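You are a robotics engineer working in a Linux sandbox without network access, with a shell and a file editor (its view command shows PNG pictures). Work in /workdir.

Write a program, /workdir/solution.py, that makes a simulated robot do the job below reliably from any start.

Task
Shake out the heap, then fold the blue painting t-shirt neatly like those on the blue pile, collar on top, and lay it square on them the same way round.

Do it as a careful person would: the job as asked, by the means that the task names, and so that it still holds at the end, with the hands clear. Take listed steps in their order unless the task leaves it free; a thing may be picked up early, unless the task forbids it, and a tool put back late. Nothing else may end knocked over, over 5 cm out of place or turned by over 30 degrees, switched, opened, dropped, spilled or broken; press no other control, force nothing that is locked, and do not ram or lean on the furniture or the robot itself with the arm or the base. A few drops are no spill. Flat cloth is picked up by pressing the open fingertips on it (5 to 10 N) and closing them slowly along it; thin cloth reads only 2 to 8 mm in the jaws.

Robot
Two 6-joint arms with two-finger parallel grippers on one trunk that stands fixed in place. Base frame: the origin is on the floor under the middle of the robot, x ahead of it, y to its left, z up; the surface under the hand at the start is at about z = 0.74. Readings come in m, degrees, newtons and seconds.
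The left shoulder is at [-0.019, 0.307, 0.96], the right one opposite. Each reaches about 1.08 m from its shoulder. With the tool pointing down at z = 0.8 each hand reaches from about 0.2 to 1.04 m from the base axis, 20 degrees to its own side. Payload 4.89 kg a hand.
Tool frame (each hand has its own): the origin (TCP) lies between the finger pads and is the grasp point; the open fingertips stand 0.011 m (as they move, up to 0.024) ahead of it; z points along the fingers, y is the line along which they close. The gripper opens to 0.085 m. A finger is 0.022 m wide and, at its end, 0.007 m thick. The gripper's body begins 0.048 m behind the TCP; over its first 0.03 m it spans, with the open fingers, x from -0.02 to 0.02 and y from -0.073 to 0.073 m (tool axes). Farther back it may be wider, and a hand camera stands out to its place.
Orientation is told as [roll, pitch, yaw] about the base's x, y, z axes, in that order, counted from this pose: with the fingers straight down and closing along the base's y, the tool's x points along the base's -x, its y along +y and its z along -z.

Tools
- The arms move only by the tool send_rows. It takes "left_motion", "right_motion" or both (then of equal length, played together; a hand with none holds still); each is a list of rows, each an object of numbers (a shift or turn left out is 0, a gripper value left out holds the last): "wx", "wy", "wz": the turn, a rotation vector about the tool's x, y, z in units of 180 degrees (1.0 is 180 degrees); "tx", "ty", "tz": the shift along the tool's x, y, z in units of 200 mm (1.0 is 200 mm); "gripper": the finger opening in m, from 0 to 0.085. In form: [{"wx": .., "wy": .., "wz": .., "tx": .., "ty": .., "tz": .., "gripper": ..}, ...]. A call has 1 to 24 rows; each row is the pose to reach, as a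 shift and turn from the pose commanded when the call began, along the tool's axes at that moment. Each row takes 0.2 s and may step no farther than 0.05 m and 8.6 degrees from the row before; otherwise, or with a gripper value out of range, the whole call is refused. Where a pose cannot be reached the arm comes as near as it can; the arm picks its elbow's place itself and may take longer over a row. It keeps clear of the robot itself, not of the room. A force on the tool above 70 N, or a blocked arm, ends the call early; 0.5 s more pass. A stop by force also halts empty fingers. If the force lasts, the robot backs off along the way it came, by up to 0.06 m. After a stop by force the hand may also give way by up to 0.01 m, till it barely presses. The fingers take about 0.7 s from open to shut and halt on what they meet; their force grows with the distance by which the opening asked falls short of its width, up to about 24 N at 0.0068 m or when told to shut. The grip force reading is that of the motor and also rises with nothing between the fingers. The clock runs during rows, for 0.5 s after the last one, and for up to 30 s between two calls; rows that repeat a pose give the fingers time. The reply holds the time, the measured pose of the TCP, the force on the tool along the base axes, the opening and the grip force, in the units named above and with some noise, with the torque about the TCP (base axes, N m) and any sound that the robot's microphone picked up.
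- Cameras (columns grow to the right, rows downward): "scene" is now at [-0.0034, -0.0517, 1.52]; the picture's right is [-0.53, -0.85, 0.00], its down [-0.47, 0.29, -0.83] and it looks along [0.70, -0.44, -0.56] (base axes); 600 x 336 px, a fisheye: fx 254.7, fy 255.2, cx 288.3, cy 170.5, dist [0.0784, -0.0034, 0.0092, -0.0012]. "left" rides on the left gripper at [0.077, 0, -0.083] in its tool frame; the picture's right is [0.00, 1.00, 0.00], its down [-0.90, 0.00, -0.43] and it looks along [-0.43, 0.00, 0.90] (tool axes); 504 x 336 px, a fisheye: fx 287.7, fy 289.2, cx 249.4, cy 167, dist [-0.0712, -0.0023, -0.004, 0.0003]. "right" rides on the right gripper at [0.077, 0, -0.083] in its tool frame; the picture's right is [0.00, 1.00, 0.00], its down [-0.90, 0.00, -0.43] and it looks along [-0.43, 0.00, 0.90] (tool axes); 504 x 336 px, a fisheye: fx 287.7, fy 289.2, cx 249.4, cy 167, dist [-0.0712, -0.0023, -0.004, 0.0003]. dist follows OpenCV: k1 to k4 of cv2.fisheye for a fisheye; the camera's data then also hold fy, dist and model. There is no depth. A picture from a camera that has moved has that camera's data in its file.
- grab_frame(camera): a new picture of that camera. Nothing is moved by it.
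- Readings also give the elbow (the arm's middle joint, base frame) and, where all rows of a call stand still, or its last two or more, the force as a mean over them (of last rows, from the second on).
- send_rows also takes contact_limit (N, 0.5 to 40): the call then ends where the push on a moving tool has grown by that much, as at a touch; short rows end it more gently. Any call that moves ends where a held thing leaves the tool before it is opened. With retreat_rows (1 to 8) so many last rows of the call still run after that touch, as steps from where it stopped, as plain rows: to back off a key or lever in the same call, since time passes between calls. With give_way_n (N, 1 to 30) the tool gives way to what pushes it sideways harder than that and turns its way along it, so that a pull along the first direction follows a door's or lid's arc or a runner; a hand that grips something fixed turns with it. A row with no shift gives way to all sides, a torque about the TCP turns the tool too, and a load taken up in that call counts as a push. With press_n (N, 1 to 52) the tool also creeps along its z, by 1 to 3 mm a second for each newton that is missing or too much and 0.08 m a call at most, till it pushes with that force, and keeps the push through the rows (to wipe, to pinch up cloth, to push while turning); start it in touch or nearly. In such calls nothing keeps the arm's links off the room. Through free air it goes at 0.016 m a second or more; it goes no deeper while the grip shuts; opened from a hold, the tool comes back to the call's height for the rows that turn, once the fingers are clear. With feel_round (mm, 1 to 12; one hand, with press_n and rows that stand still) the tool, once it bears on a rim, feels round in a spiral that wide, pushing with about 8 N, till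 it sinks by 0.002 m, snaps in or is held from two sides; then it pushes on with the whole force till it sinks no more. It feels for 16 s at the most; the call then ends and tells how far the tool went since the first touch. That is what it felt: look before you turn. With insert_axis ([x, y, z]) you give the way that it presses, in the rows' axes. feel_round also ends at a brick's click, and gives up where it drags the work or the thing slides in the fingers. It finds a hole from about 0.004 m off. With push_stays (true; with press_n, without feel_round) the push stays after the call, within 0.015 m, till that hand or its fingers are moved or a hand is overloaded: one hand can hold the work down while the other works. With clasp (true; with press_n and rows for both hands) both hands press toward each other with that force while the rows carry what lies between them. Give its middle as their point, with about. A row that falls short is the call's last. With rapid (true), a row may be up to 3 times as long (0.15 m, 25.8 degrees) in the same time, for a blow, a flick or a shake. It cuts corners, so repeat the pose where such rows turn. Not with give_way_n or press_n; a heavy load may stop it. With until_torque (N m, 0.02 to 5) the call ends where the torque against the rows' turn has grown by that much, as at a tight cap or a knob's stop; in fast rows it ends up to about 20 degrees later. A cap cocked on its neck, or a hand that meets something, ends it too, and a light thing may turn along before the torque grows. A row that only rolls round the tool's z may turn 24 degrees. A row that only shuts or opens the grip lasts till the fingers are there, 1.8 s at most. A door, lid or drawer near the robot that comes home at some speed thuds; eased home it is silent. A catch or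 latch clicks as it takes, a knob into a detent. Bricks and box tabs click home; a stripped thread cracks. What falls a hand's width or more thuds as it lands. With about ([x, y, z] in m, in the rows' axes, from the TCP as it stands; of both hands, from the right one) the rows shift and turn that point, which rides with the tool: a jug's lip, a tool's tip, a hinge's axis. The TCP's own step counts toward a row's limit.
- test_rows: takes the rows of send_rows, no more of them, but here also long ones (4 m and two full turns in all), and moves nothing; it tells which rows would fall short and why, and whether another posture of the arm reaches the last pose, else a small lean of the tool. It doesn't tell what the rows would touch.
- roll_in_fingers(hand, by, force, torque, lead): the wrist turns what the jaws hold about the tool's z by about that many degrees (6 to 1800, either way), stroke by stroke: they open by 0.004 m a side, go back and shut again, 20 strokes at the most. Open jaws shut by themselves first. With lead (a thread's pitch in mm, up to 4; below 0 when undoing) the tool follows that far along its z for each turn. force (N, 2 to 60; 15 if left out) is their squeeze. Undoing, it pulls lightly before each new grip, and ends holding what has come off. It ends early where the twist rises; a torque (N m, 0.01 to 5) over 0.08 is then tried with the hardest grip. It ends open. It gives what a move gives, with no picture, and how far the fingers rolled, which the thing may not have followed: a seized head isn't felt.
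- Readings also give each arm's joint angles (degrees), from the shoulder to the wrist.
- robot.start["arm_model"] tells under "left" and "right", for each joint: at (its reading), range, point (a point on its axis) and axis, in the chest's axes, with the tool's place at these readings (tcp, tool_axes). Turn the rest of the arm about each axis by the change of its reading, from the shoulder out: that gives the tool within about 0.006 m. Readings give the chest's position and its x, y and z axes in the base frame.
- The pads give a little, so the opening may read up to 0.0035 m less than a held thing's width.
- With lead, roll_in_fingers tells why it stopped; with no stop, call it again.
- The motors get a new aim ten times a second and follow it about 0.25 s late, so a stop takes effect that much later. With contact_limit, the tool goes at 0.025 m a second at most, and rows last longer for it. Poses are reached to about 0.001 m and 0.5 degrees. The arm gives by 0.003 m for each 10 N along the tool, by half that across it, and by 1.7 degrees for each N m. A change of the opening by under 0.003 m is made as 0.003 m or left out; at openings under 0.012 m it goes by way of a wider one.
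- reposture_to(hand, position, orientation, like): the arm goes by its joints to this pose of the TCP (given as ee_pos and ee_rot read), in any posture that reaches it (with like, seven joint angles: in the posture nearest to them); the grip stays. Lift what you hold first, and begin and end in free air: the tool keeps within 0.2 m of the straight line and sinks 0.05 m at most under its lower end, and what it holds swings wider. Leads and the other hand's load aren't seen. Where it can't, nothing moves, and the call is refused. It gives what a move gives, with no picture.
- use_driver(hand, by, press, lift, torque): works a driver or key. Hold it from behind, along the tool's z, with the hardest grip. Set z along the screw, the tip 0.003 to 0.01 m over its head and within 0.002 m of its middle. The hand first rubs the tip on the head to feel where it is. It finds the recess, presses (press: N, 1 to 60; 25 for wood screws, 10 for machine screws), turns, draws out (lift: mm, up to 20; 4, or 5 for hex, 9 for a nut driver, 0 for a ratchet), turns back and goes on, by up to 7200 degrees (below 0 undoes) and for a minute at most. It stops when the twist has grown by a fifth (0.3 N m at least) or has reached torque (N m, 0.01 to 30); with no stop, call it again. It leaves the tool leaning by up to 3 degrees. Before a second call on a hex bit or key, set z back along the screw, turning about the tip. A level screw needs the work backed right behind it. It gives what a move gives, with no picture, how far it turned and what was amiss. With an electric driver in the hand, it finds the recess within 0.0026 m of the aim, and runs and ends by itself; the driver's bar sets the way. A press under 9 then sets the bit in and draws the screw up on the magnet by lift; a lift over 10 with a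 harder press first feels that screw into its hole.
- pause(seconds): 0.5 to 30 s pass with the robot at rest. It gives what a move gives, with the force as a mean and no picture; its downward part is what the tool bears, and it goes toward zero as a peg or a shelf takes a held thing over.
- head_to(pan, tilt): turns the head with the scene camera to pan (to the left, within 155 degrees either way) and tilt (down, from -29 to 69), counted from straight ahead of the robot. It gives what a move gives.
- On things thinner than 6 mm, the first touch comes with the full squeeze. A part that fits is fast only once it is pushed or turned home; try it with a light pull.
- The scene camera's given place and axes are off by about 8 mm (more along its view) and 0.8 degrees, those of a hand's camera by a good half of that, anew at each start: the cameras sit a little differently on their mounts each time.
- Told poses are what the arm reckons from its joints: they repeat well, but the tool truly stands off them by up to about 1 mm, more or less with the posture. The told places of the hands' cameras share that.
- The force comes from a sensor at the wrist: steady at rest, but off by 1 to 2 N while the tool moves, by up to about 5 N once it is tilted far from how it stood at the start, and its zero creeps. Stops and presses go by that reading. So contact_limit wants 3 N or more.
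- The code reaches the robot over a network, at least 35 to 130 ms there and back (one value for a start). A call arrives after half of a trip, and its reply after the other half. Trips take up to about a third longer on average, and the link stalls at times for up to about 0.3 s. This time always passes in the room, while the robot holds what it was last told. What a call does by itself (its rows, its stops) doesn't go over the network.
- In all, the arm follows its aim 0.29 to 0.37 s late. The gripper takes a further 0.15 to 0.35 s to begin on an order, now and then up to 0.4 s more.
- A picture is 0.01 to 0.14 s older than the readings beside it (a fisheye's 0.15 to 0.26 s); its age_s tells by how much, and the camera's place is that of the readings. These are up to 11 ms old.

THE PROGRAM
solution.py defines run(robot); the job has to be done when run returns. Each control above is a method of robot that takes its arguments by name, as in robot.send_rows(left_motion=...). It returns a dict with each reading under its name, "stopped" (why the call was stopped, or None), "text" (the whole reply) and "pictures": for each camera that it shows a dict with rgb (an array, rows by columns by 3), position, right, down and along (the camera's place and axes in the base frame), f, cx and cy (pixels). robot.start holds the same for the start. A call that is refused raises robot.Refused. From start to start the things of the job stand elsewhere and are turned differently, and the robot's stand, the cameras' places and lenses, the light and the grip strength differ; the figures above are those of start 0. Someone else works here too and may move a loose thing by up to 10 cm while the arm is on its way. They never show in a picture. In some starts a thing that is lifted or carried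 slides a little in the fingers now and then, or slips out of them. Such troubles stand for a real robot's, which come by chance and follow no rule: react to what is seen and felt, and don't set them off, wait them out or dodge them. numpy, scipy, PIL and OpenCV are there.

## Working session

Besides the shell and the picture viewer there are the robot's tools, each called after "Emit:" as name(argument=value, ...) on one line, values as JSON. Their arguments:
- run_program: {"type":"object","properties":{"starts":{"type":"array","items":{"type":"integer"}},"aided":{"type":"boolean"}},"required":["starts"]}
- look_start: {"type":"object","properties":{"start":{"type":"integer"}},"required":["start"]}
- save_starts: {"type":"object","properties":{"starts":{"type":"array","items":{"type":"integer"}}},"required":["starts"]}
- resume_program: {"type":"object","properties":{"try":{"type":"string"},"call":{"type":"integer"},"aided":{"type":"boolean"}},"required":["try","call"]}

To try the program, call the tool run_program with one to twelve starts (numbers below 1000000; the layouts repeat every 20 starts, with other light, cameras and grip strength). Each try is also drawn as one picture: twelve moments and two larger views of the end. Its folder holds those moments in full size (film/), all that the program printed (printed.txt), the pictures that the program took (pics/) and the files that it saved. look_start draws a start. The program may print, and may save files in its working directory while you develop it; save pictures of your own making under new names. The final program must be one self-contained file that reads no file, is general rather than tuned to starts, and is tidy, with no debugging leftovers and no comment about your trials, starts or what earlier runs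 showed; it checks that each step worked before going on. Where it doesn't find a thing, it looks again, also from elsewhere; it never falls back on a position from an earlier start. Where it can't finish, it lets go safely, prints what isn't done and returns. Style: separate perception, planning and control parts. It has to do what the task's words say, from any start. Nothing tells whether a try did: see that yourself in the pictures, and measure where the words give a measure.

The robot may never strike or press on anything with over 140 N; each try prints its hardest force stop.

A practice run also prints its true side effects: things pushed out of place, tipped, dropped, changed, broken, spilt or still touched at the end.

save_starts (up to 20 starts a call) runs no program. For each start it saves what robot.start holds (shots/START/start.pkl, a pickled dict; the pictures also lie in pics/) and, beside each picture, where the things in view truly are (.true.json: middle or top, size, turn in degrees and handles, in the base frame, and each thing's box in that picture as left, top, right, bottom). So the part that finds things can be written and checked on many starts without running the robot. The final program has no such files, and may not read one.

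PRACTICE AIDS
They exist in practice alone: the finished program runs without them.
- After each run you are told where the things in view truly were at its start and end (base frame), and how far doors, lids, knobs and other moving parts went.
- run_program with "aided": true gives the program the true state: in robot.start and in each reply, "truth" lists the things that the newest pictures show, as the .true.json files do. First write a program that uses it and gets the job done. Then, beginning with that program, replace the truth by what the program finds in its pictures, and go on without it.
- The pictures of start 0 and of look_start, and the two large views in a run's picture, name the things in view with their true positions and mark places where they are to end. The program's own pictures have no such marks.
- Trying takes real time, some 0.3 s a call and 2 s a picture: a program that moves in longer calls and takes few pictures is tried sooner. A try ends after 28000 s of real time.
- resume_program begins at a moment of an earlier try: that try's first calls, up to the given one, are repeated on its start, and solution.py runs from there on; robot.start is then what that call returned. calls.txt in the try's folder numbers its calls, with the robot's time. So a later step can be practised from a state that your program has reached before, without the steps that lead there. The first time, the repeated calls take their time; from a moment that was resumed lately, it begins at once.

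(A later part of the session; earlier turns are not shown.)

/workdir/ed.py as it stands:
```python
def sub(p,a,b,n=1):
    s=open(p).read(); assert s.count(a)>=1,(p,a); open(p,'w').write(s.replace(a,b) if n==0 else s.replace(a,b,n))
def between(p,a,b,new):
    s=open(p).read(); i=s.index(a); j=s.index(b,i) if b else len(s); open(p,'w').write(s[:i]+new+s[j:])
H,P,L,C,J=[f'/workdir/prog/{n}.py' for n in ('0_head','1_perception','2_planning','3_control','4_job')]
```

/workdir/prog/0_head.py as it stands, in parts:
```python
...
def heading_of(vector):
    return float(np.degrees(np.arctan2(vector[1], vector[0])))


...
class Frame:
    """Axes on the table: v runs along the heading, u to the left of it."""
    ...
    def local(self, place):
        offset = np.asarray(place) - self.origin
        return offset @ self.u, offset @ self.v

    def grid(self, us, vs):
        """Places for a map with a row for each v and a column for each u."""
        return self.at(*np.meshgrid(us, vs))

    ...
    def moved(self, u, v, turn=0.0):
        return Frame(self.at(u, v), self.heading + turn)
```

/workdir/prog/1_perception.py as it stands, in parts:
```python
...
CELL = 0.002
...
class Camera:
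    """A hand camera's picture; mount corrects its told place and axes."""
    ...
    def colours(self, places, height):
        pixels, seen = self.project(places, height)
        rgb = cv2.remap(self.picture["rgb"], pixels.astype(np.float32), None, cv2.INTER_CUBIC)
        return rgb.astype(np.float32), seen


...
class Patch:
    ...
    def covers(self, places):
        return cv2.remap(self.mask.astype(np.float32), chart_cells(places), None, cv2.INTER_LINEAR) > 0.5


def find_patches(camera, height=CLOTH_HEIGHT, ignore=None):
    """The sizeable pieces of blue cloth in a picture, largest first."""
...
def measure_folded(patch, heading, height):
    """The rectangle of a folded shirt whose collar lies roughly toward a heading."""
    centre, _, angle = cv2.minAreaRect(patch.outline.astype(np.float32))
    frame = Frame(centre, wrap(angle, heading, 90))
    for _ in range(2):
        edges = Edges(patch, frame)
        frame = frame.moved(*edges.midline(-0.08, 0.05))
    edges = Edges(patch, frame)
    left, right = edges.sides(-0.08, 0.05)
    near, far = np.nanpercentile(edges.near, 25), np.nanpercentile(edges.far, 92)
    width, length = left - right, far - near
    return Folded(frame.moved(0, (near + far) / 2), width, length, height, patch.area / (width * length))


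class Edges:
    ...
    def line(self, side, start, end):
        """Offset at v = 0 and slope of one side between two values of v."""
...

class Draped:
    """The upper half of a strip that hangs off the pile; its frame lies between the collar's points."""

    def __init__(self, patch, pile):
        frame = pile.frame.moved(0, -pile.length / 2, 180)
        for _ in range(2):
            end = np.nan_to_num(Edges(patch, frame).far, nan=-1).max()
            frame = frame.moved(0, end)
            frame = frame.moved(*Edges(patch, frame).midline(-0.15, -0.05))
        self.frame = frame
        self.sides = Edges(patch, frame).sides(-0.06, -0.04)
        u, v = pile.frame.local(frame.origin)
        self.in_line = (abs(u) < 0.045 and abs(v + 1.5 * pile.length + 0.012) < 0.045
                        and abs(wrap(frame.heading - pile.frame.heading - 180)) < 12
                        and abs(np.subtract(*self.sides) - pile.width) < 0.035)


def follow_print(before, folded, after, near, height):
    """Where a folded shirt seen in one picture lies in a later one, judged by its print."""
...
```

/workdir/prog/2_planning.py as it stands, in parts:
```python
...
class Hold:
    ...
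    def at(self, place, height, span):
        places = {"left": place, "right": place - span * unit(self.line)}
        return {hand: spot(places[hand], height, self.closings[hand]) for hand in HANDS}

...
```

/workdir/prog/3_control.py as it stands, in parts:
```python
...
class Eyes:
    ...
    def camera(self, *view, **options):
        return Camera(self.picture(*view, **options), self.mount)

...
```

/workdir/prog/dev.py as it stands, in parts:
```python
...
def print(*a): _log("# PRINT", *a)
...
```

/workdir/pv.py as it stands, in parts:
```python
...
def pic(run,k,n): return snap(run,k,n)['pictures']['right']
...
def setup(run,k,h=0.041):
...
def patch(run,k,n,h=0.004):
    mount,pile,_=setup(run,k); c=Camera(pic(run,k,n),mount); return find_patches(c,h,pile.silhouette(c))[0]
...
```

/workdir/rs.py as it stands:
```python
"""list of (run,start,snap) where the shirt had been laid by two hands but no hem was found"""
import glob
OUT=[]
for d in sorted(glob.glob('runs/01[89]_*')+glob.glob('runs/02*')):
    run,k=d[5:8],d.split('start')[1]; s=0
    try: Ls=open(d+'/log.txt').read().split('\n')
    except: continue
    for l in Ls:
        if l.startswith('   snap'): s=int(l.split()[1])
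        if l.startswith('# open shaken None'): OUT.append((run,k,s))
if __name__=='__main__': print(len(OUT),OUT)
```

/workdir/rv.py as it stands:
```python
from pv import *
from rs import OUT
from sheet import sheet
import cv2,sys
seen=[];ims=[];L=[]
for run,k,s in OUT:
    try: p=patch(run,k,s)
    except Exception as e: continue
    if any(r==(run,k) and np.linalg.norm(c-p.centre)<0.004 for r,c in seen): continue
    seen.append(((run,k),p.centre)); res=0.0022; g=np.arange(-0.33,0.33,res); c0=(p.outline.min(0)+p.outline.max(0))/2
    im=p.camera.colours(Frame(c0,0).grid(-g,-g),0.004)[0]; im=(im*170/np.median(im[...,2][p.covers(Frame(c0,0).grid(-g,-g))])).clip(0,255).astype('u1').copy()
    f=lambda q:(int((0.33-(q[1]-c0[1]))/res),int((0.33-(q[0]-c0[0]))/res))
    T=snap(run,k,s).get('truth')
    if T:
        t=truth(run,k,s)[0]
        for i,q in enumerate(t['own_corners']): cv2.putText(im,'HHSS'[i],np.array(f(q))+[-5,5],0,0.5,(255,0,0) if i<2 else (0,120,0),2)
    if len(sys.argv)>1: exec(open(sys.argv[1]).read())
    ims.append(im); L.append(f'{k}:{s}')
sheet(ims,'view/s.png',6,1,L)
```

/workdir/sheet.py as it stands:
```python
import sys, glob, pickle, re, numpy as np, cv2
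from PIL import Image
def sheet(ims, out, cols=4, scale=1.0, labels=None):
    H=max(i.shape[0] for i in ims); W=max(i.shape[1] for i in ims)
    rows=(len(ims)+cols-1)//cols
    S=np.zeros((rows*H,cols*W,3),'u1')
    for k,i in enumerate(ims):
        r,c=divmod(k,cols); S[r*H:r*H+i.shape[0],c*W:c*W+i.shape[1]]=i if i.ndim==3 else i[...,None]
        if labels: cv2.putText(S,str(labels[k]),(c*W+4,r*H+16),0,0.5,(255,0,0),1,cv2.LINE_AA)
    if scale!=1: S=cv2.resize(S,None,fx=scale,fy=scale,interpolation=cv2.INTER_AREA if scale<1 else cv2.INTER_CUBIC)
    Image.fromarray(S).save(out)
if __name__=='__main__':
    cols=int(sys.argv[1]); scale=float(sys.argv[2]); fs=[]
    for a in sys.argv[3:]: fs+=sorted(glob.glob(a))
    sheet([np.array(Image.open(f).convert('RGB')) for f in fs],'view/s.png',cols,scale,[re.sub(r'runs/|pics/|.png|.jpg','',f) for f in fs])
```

View /workdir/view/s.png

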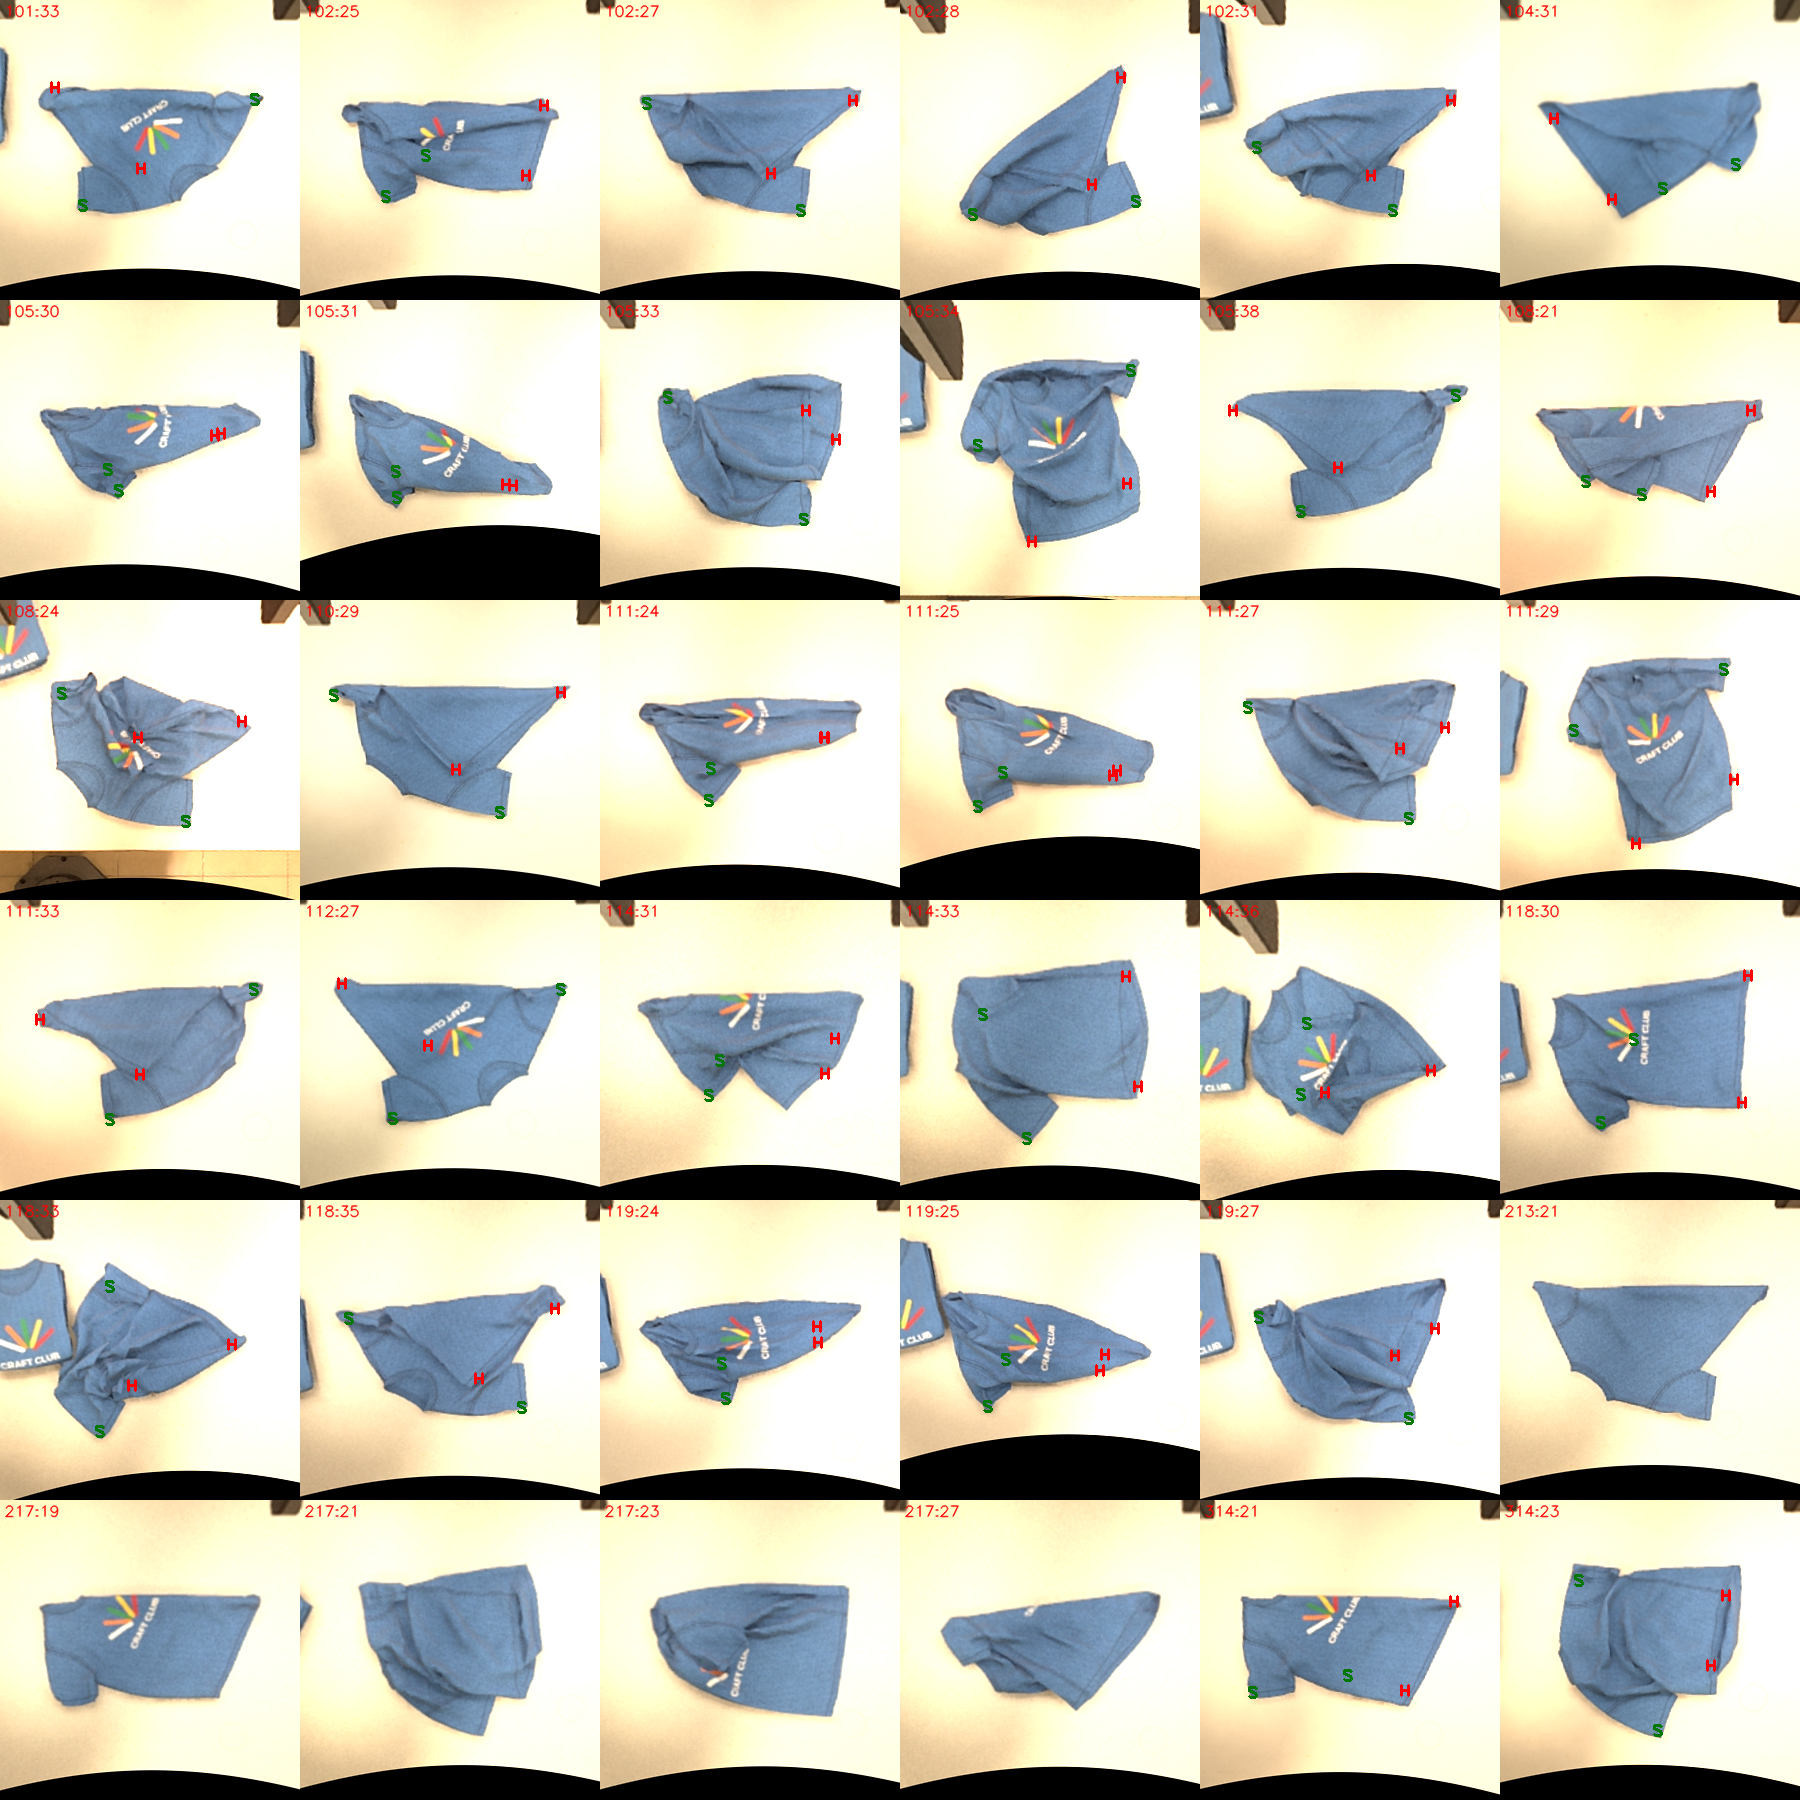

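```bash
cd /workdir && cat > hd.py <<'EOF'
def edge_profile(p,a,b):
    fr=Frame((a+b)/2,heading_of(b-a)+90)
    if not p.covers(fr.grid([0.0],[0.015]))[0,0]: fr=fr.moved(0,0,180)
    n=np.linalg.norm(b-a); us=np.arange(-n/2+0.02,n/2-0.02,0.002); vs=np.arange(-0.03,0.03,0.001)
    m=p.covers(fr.grid(us,vs)); e=vs[m.argmax(0)]; e=np.polyval(np.polyfit(us,e,3),us)
    d=np.arange(0.004,0.04,0.001)
    rgb=p.camera.colours(fr.at(us[None]+0*d[:,None],e[None]+d[:,None]),0.006)[0]
    return d,np.log(rgb[...,1:].sum(-1)+1)
def stitch(p,a,b):
    d,I=edge_profile(p,a,b); I=ndimage.gaussian_filter(I,(1.2,4)); dip=(I[:-10]+I[10:])/2-I[5:-5]
    dip=np.minimum(I[:-10],I[10:])-I[5:-5]
    s=np.median(dip,1); dd=d[5:-5]; use=(dd>0.012)&(dd<0.027); return s[use].max(),dd[use][s[use].argmax()]
poly=cv2.approxPolyDP(p.outline.astype(np.float32),0.014,True)[:,0].astype(float)
for a,b in zip(poly,np.roll(poly,1,0)):
    if np.linalg.norm(a-b)>0.12:
        sc,dd=stitch(p,a,b); col=(255,0,255) if sc>0.012 else (0,0,0)
        cv2.line(im,f(a),f(b),col,1); cv2.putText(im,f'{sc*1000:.0f}/{dd*1000:.0f}',f((a+b)/2),0,0.45,col,1)
EOF
python rv.py hd.py
```

```text
(no output)
```

View /workdir/view/s.png

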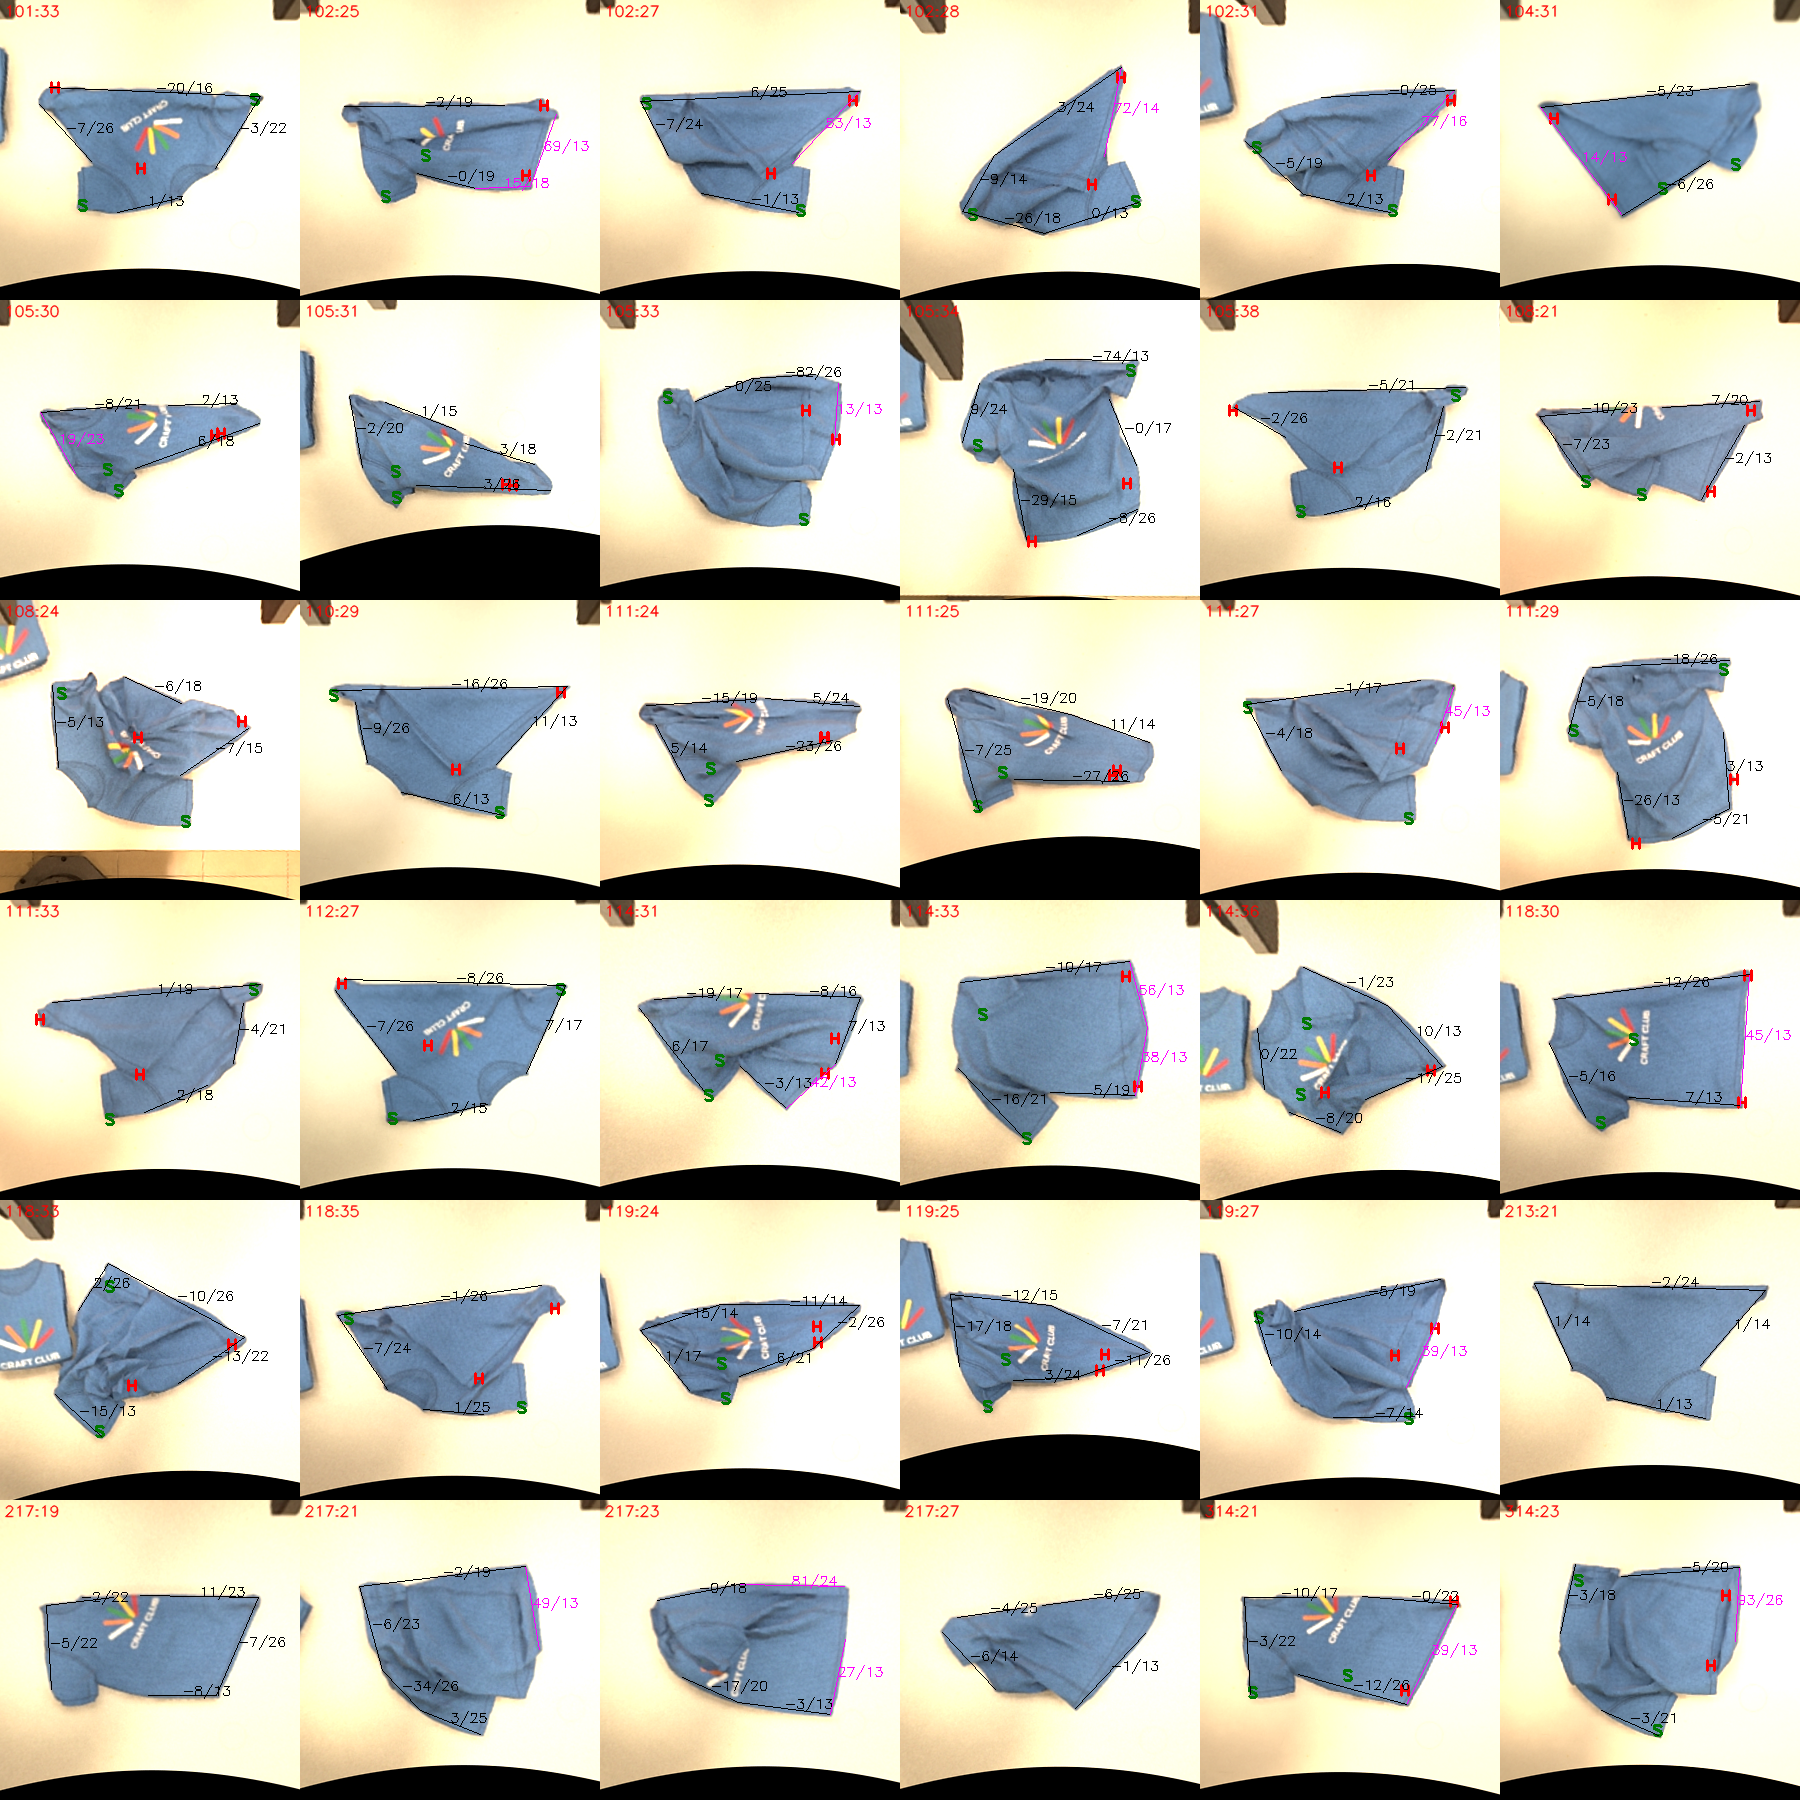

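```bash
cd /workdir && cat > e23.py <<'EOF'
from ed import *
sub(P,"class Draped:",'''def stitch_contrast(patch, start, end):
    """How plainly a line of stitches follows the outline between two of its corners, counterclockwise."""
    frame, half = Frame((start + end) / 2, heading_of(end - start) + 90), np.linalg.norm(end - start) / 2
    us, vs = np.arange(0.02 - half, half - 0.02, CELL), np.arange(-0.03, 0.03, 0.001)
    cloth = patch.covers(frame.grid(us, vs))
    if not cloth[-8].all():
        return 0.0
    edge = np.polyval(np.polyfit(us, vs[cloth.argmax(0)], 4), us)
    places = frame.at(*np.broadcast_arrays(us, edge + np.arange(0.003, 0.021, 0.001)[:, None]))
    shade = ndimage.gaussian_filter(np.log(patch.camera.colours(places, 0.006)[0].sum(-1) + 1), (1, 4))
    dips = np.minimum(shade[:-8], shade[8:]) - shade[4:-4]
    return np.median(dips.max(0))


def find_hem_edge(patch):
    """The two ends of a hem that makes up one side of a crumpled shirt's outline, or None."""
    hull = cv2.convexHull(patch.outline.astype(np.float32))
    corners = cv2.approxPolyDP(hull, 0.03, True)[:, 0].astype(float)
    sides = [side for side in zip(corners, np.roll(corners, -1, 0)) if 0.16 < np.linalg.norm(side[0] - side[1]) < 0.34]
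    best = max(sides, key=lambda side: stitch_contrast(patch, *side), default=None)
    return best if best is not None and stitch_contrast(patch, *best) > 0.02 else None


class Draped:''')
EOF
python e23.py; cat > hd.py <<'EOF'
hull = cv2.convexHull(p.outline.astype(np.float32)); poly=cv2.approxPolyDP(hull,0.03,True)[:,0].astype(float)
for a,b in zip(poly,np.roll(poly,-1,0)):
    if 0.16<np.linalg.norm(a-b)<0.34:
        sc=stitch_contrast(p,a,b); col=(255,0,255) if sc>0.02 else (0,0,0)
        cv2.line(im,f(a),f(b),col,1); cv2.putText(im,f'{sc*1000:.0f}',f((a+b)/2),0,0.5,col,1)
EOF
python rv.py hd.py
```

```text
(no output)
```

View /workdir/view/s.png

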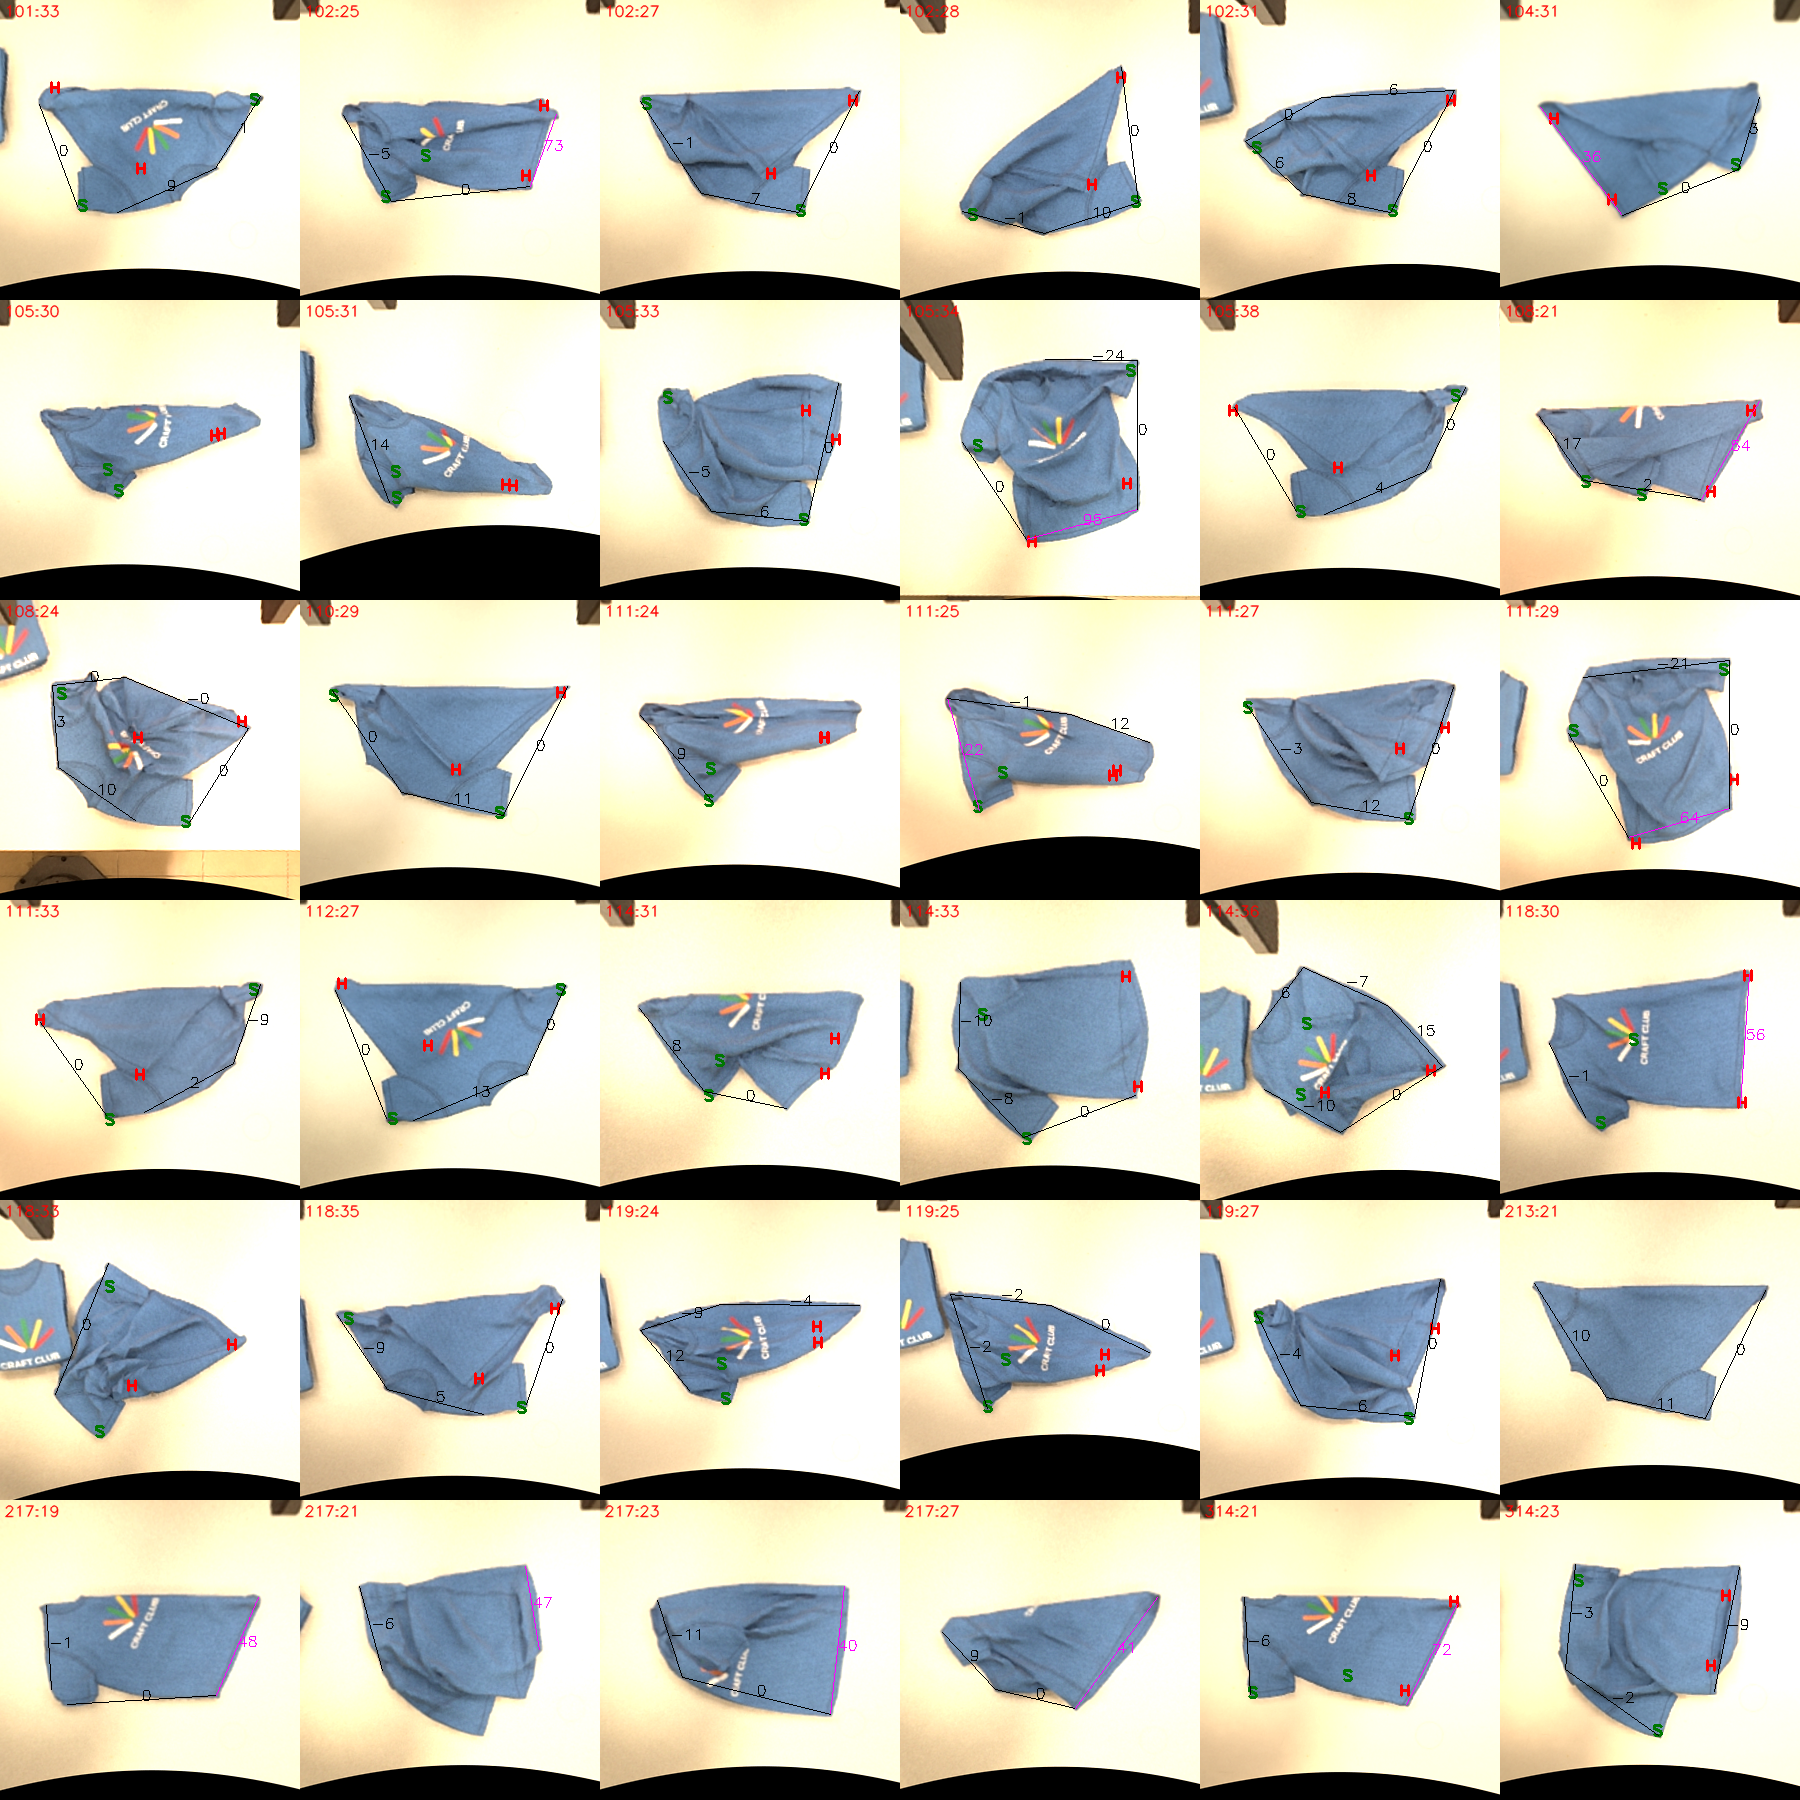

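```bash
cd /workdir && cat > e24.py <<'EOF'
from ed import *
sub(P,"stitch_contrast(patch, *best) > 0.02 else","stitch_contrast(patch, *best) > 0.028 else")
sub(P,"np.nanpercentile(edges.far, 92)","np.nanpercentile(edges.far, 98)")
EOF
python e24.py; cat > pm.py <<'EOF'
"""pm.py RUN.. : measures of the final packages"""
from pv import *
import sys
f=lambda x:np.round(np.array(x)*1000).astype(int)
for run in sys.argv[1:]:
  for d in sorted(glob.glob(f'runs/{run}_start*'),key=lambda d:int(d.split('start')[1])):
    k=d.split('start')[1]; n=0; ns=[]
    for l in open(d+'/log.txt'):
        if l.startswith('   snap'): n=int(l.split()[1])
        if l.startswith('# print score'): ns.append(n)
    if not ns: continue
    m,p,c=setup(run,k); cam=Camera(pic(run,k,ns[-1]),m)
    pa=find_patches(cam,0.064)[0]; q=measure_folded(pa,p.frame.heading,0.064); pl=follow_print(c,p,cam,p.frame,0.066)
    u,v=q.frame.local(pa.outline); U,V=p.frame.local(pa.outline)
    print(run,k,'pile',f([p.width,p.length]),'pkg',f([q.width,q.length]),'ext',f([np.ptp(U),np.ptp(V)]),'at',f(p.frame.local(q.frame.origin)),round(q.frame.heading-p.frame.heading,1),'fill',round(q.fill,2),'out',f([u.max()-q.width/2,-u.min()-q.width/2,v.max()-q.length/2,-v.min()-q.length/2]),'box',f([U.max(),U.min(),V.max(),V.min()]),'print',f(q.frame.local(pl.origin)),round(pl.heading-p.frame.heading))
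EOF
python pm.py 019 020 021
```

```text
019 101 pile [174 212] pkg [182 220] ext [187 219] at [1 1] 0.5 fill 0.92 out [ 3  2 -2  0] box [  95  -92  109 -109] print [3 3] 0
019 102 pile [174 210] pkg [190 220] ext [194 226] at [6 3] -1.9 fill 0.9 out [1 1 0 5] box [ 102  -92  115 -111] print [ 5 -5] -2
019 104 pile [174 208] pkg [198 197] ext [213 200] at [ 7 -3] 2.7 fill 0.93 out [7 7 1 5] box [ 113 -100   94 -105] print [0 1] 2
019 105 pile [178 212] pkg [194 208] ext [203 214] at [5 4] -3.9 fill 0.94 out [ 4  2  1 10] box [ 105  -98  106 -108] print [ 5 -2] -4
019 108 pile [176 202] pkg [194 212] ext [199 220] at [3 2] -2.8 fill 0.92 out [3 2 0 3] box [ 104  -95  111 -109] print [16  1] -4
019 110 pile [174 212] pkg [188 204] ext [191 211] at [6 1] 1.1 fill 0.95 out [ 1  2 -1  8] box [ 101  -89  103 -107] print [ 6 -1] 4
019 111 pile [174 204] pkg [198 200] ext [203 209] at [4 1] -3.0 fill 0.94 out [ 1  1  0 10] box [ 106  -97  100 -109] print [ 7 -2] -2
019 112 pile [178 212] pkg [204 224] ext [211 220] at [-2  2] -1.8 fill 0.92 out [ 2  4 -1  0] box [ 102 -109  110 -109] print [10  4] 0
019 113 pile [174 208] pkg [186 202] ext [196 214] at [5 8] -2.7 fill 0.95 out [ 5  5  1 13] box [ 101  -95  107 -107] print [ 5 -2] -2
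019 114 pile [174 208] pkg [192 206] ext [198 214] at [1 2] -1.7 fill 0.95 out [3 3 0 6] box [ 100  -98  105 -109] print [ 3 -3] -2
019 118 pile [174 208] pkg [198 218] ext [202 222] at [ 1 -3] 1.4 fill 0.89 out [2 2 0 3] box [ 103 -100  107 -115] print [3 1] -4
019 119 pile [178 212] pkg [206 208] ext [212 217] at [7 6] -3.6 fill 0.94 out [ 3  2 -1  9] box [ 113  -99  112 -105] print [12 -2] 0
020 200 pile [174 208] pkg [190 214] ext [195 218] at [-4  1] 1.1 fill 0.92 out [2 4 2 2] box [  94 -101  109 -109] print [ 2 -4] 2
020 203 pile [174 208] pkg [190 212] ext [195 213] at [ 3 -5] 0.8 fill 0.91 out [ 2  3 -1  3] box [ 100  -95   99 -114] print [3 3] 2
020 206 pile [174 214] pkg [184 220] ext [193 221] at [-2 -4] -0.1 fill 0.93 out [4 4 1 1] box [  94  -98  106 -115] print [0 8] 2
020 207 pile [174 212] pkg [190 202] ext [196 207] at [ 1 -2] 1.2 fill 0.94 out [3 3 0 4] box [  99  -96  101 -107] print [1 8] 2
020 209 pile [174 208] pkg [194 210] ext [197 214] at [ 3 -5] -1.4 fill 0.93 out [1 1 0 4] box [ 102  -95  100 -114] print [-2  1] -4
020 215 pile [174 208] pkg [198 212] ext [204 217] at [ 2 -6] 0.1 fill 0.93 out [4 2 0 4] box [ 106  -99  100 -116] print [0 2] 0
020 216 pile [176 214] pkg [204 228] ext [218 224] at [ 1 -4] -1.8 fill 0.94 out [ 3 12 -1  0] box [ 105 -113  107 -117] print [-1  4] 0
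020 222 pile [174 212] pkg [196 222] ext [206 224] at [  1 -13] -0.1 fill 0.96 out [5 5 1 1] box [ 104 -102   99 -125] print [ 2 10] -2
020 224 pile [174 210] pkg [200 204] ext [206 214] at [ 3 -2] -2.5 fill 0.92 out [1 2 0 9] box [ 104 -102   98 -116] print [-2 -2] -2
020 238 pile [174 206] pkg [196 208] ext [202 209] at [ 1 -6] -1.6 fill 0.93 out [ 3  3 -1  6] box [ 101 -100   96 -114] print [ 1 -2] 0
021 300 pile [174 212] pkg [194 214] ext [200 214] at [ 4 -1] -2.6 fill 0.91 out [ 3  2 -1  6] box [ 103  -96  103 -111] print [ 8 -4] 0
021 301 pile [174 212] pkg [182 206] ext [186 212] at [ 1 -7] 1.2 fill 0.93 out [2 1 1 4] box [  96  -91   98 -114] print [-3 -1] 0
021 302 pile [176 212] pkg [186 206] ext [191 210] at [ 3 -8] 1.6 fill 0.94 out [1 3 0 4] box [  99  -92   97 -113] print [-3  0] 0
021 303 pile [174 208] pkg [186 210] ext [191 216] at [1 1] 0.4 fill 0.94 out [2 2 1 5] box [  96  -95  107 -110] print [ 1 -4] 2
021 304 pile [174 206] pkg [202 206] ext [206 209] at [4 2] -1.3 fill 0.91 out [2 3 0 3] box [ 107 -100  103 -106] print [-6 -3] 2
021 305 pile [174 212] pkg [178 216] ext [184 222] at [1 0] 2.1 fill 0.9 out [1 1 0 2] box [  91  -92  110 -111] print [-3  1] 0
021 309 pile [174 208] pkg [190 214] ext [194 218] at [-2  2] 0.2 fill 0.92 out [2 2 1 3] box [  95  -99  109 -108] print [12 -9] 4
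021 310 pile [174 208] pkg [190 208] ext [198 208] at [-2  0] -3.4 fill 0.94 out [5 4 1 4] box [  95 -103  103 -105] print [ 7 -9] 0
021 311 pile [174 210] pkg [190 208] ext [194 211] at [ 3 -4] -0.5 fill 0.96 out [2 2 0 2] box [ 100  -94  100 -111] print [-3 -5] -2
021 312 pile [174 198] pkg [186 196] ext [188 205] at [ 1 -1] 0.1 fill 0.96 out [ 0  2 -1  9] box [  94  -93   97 -108] print [-4 -1] -2
021 319 pile [174 208] pkg [182 214] ext [186 217] at [2 4] -2.3 fill 0.9 out [1 2 0 3] box [  94  -92  109 -108] print [-6 -9] -2
```

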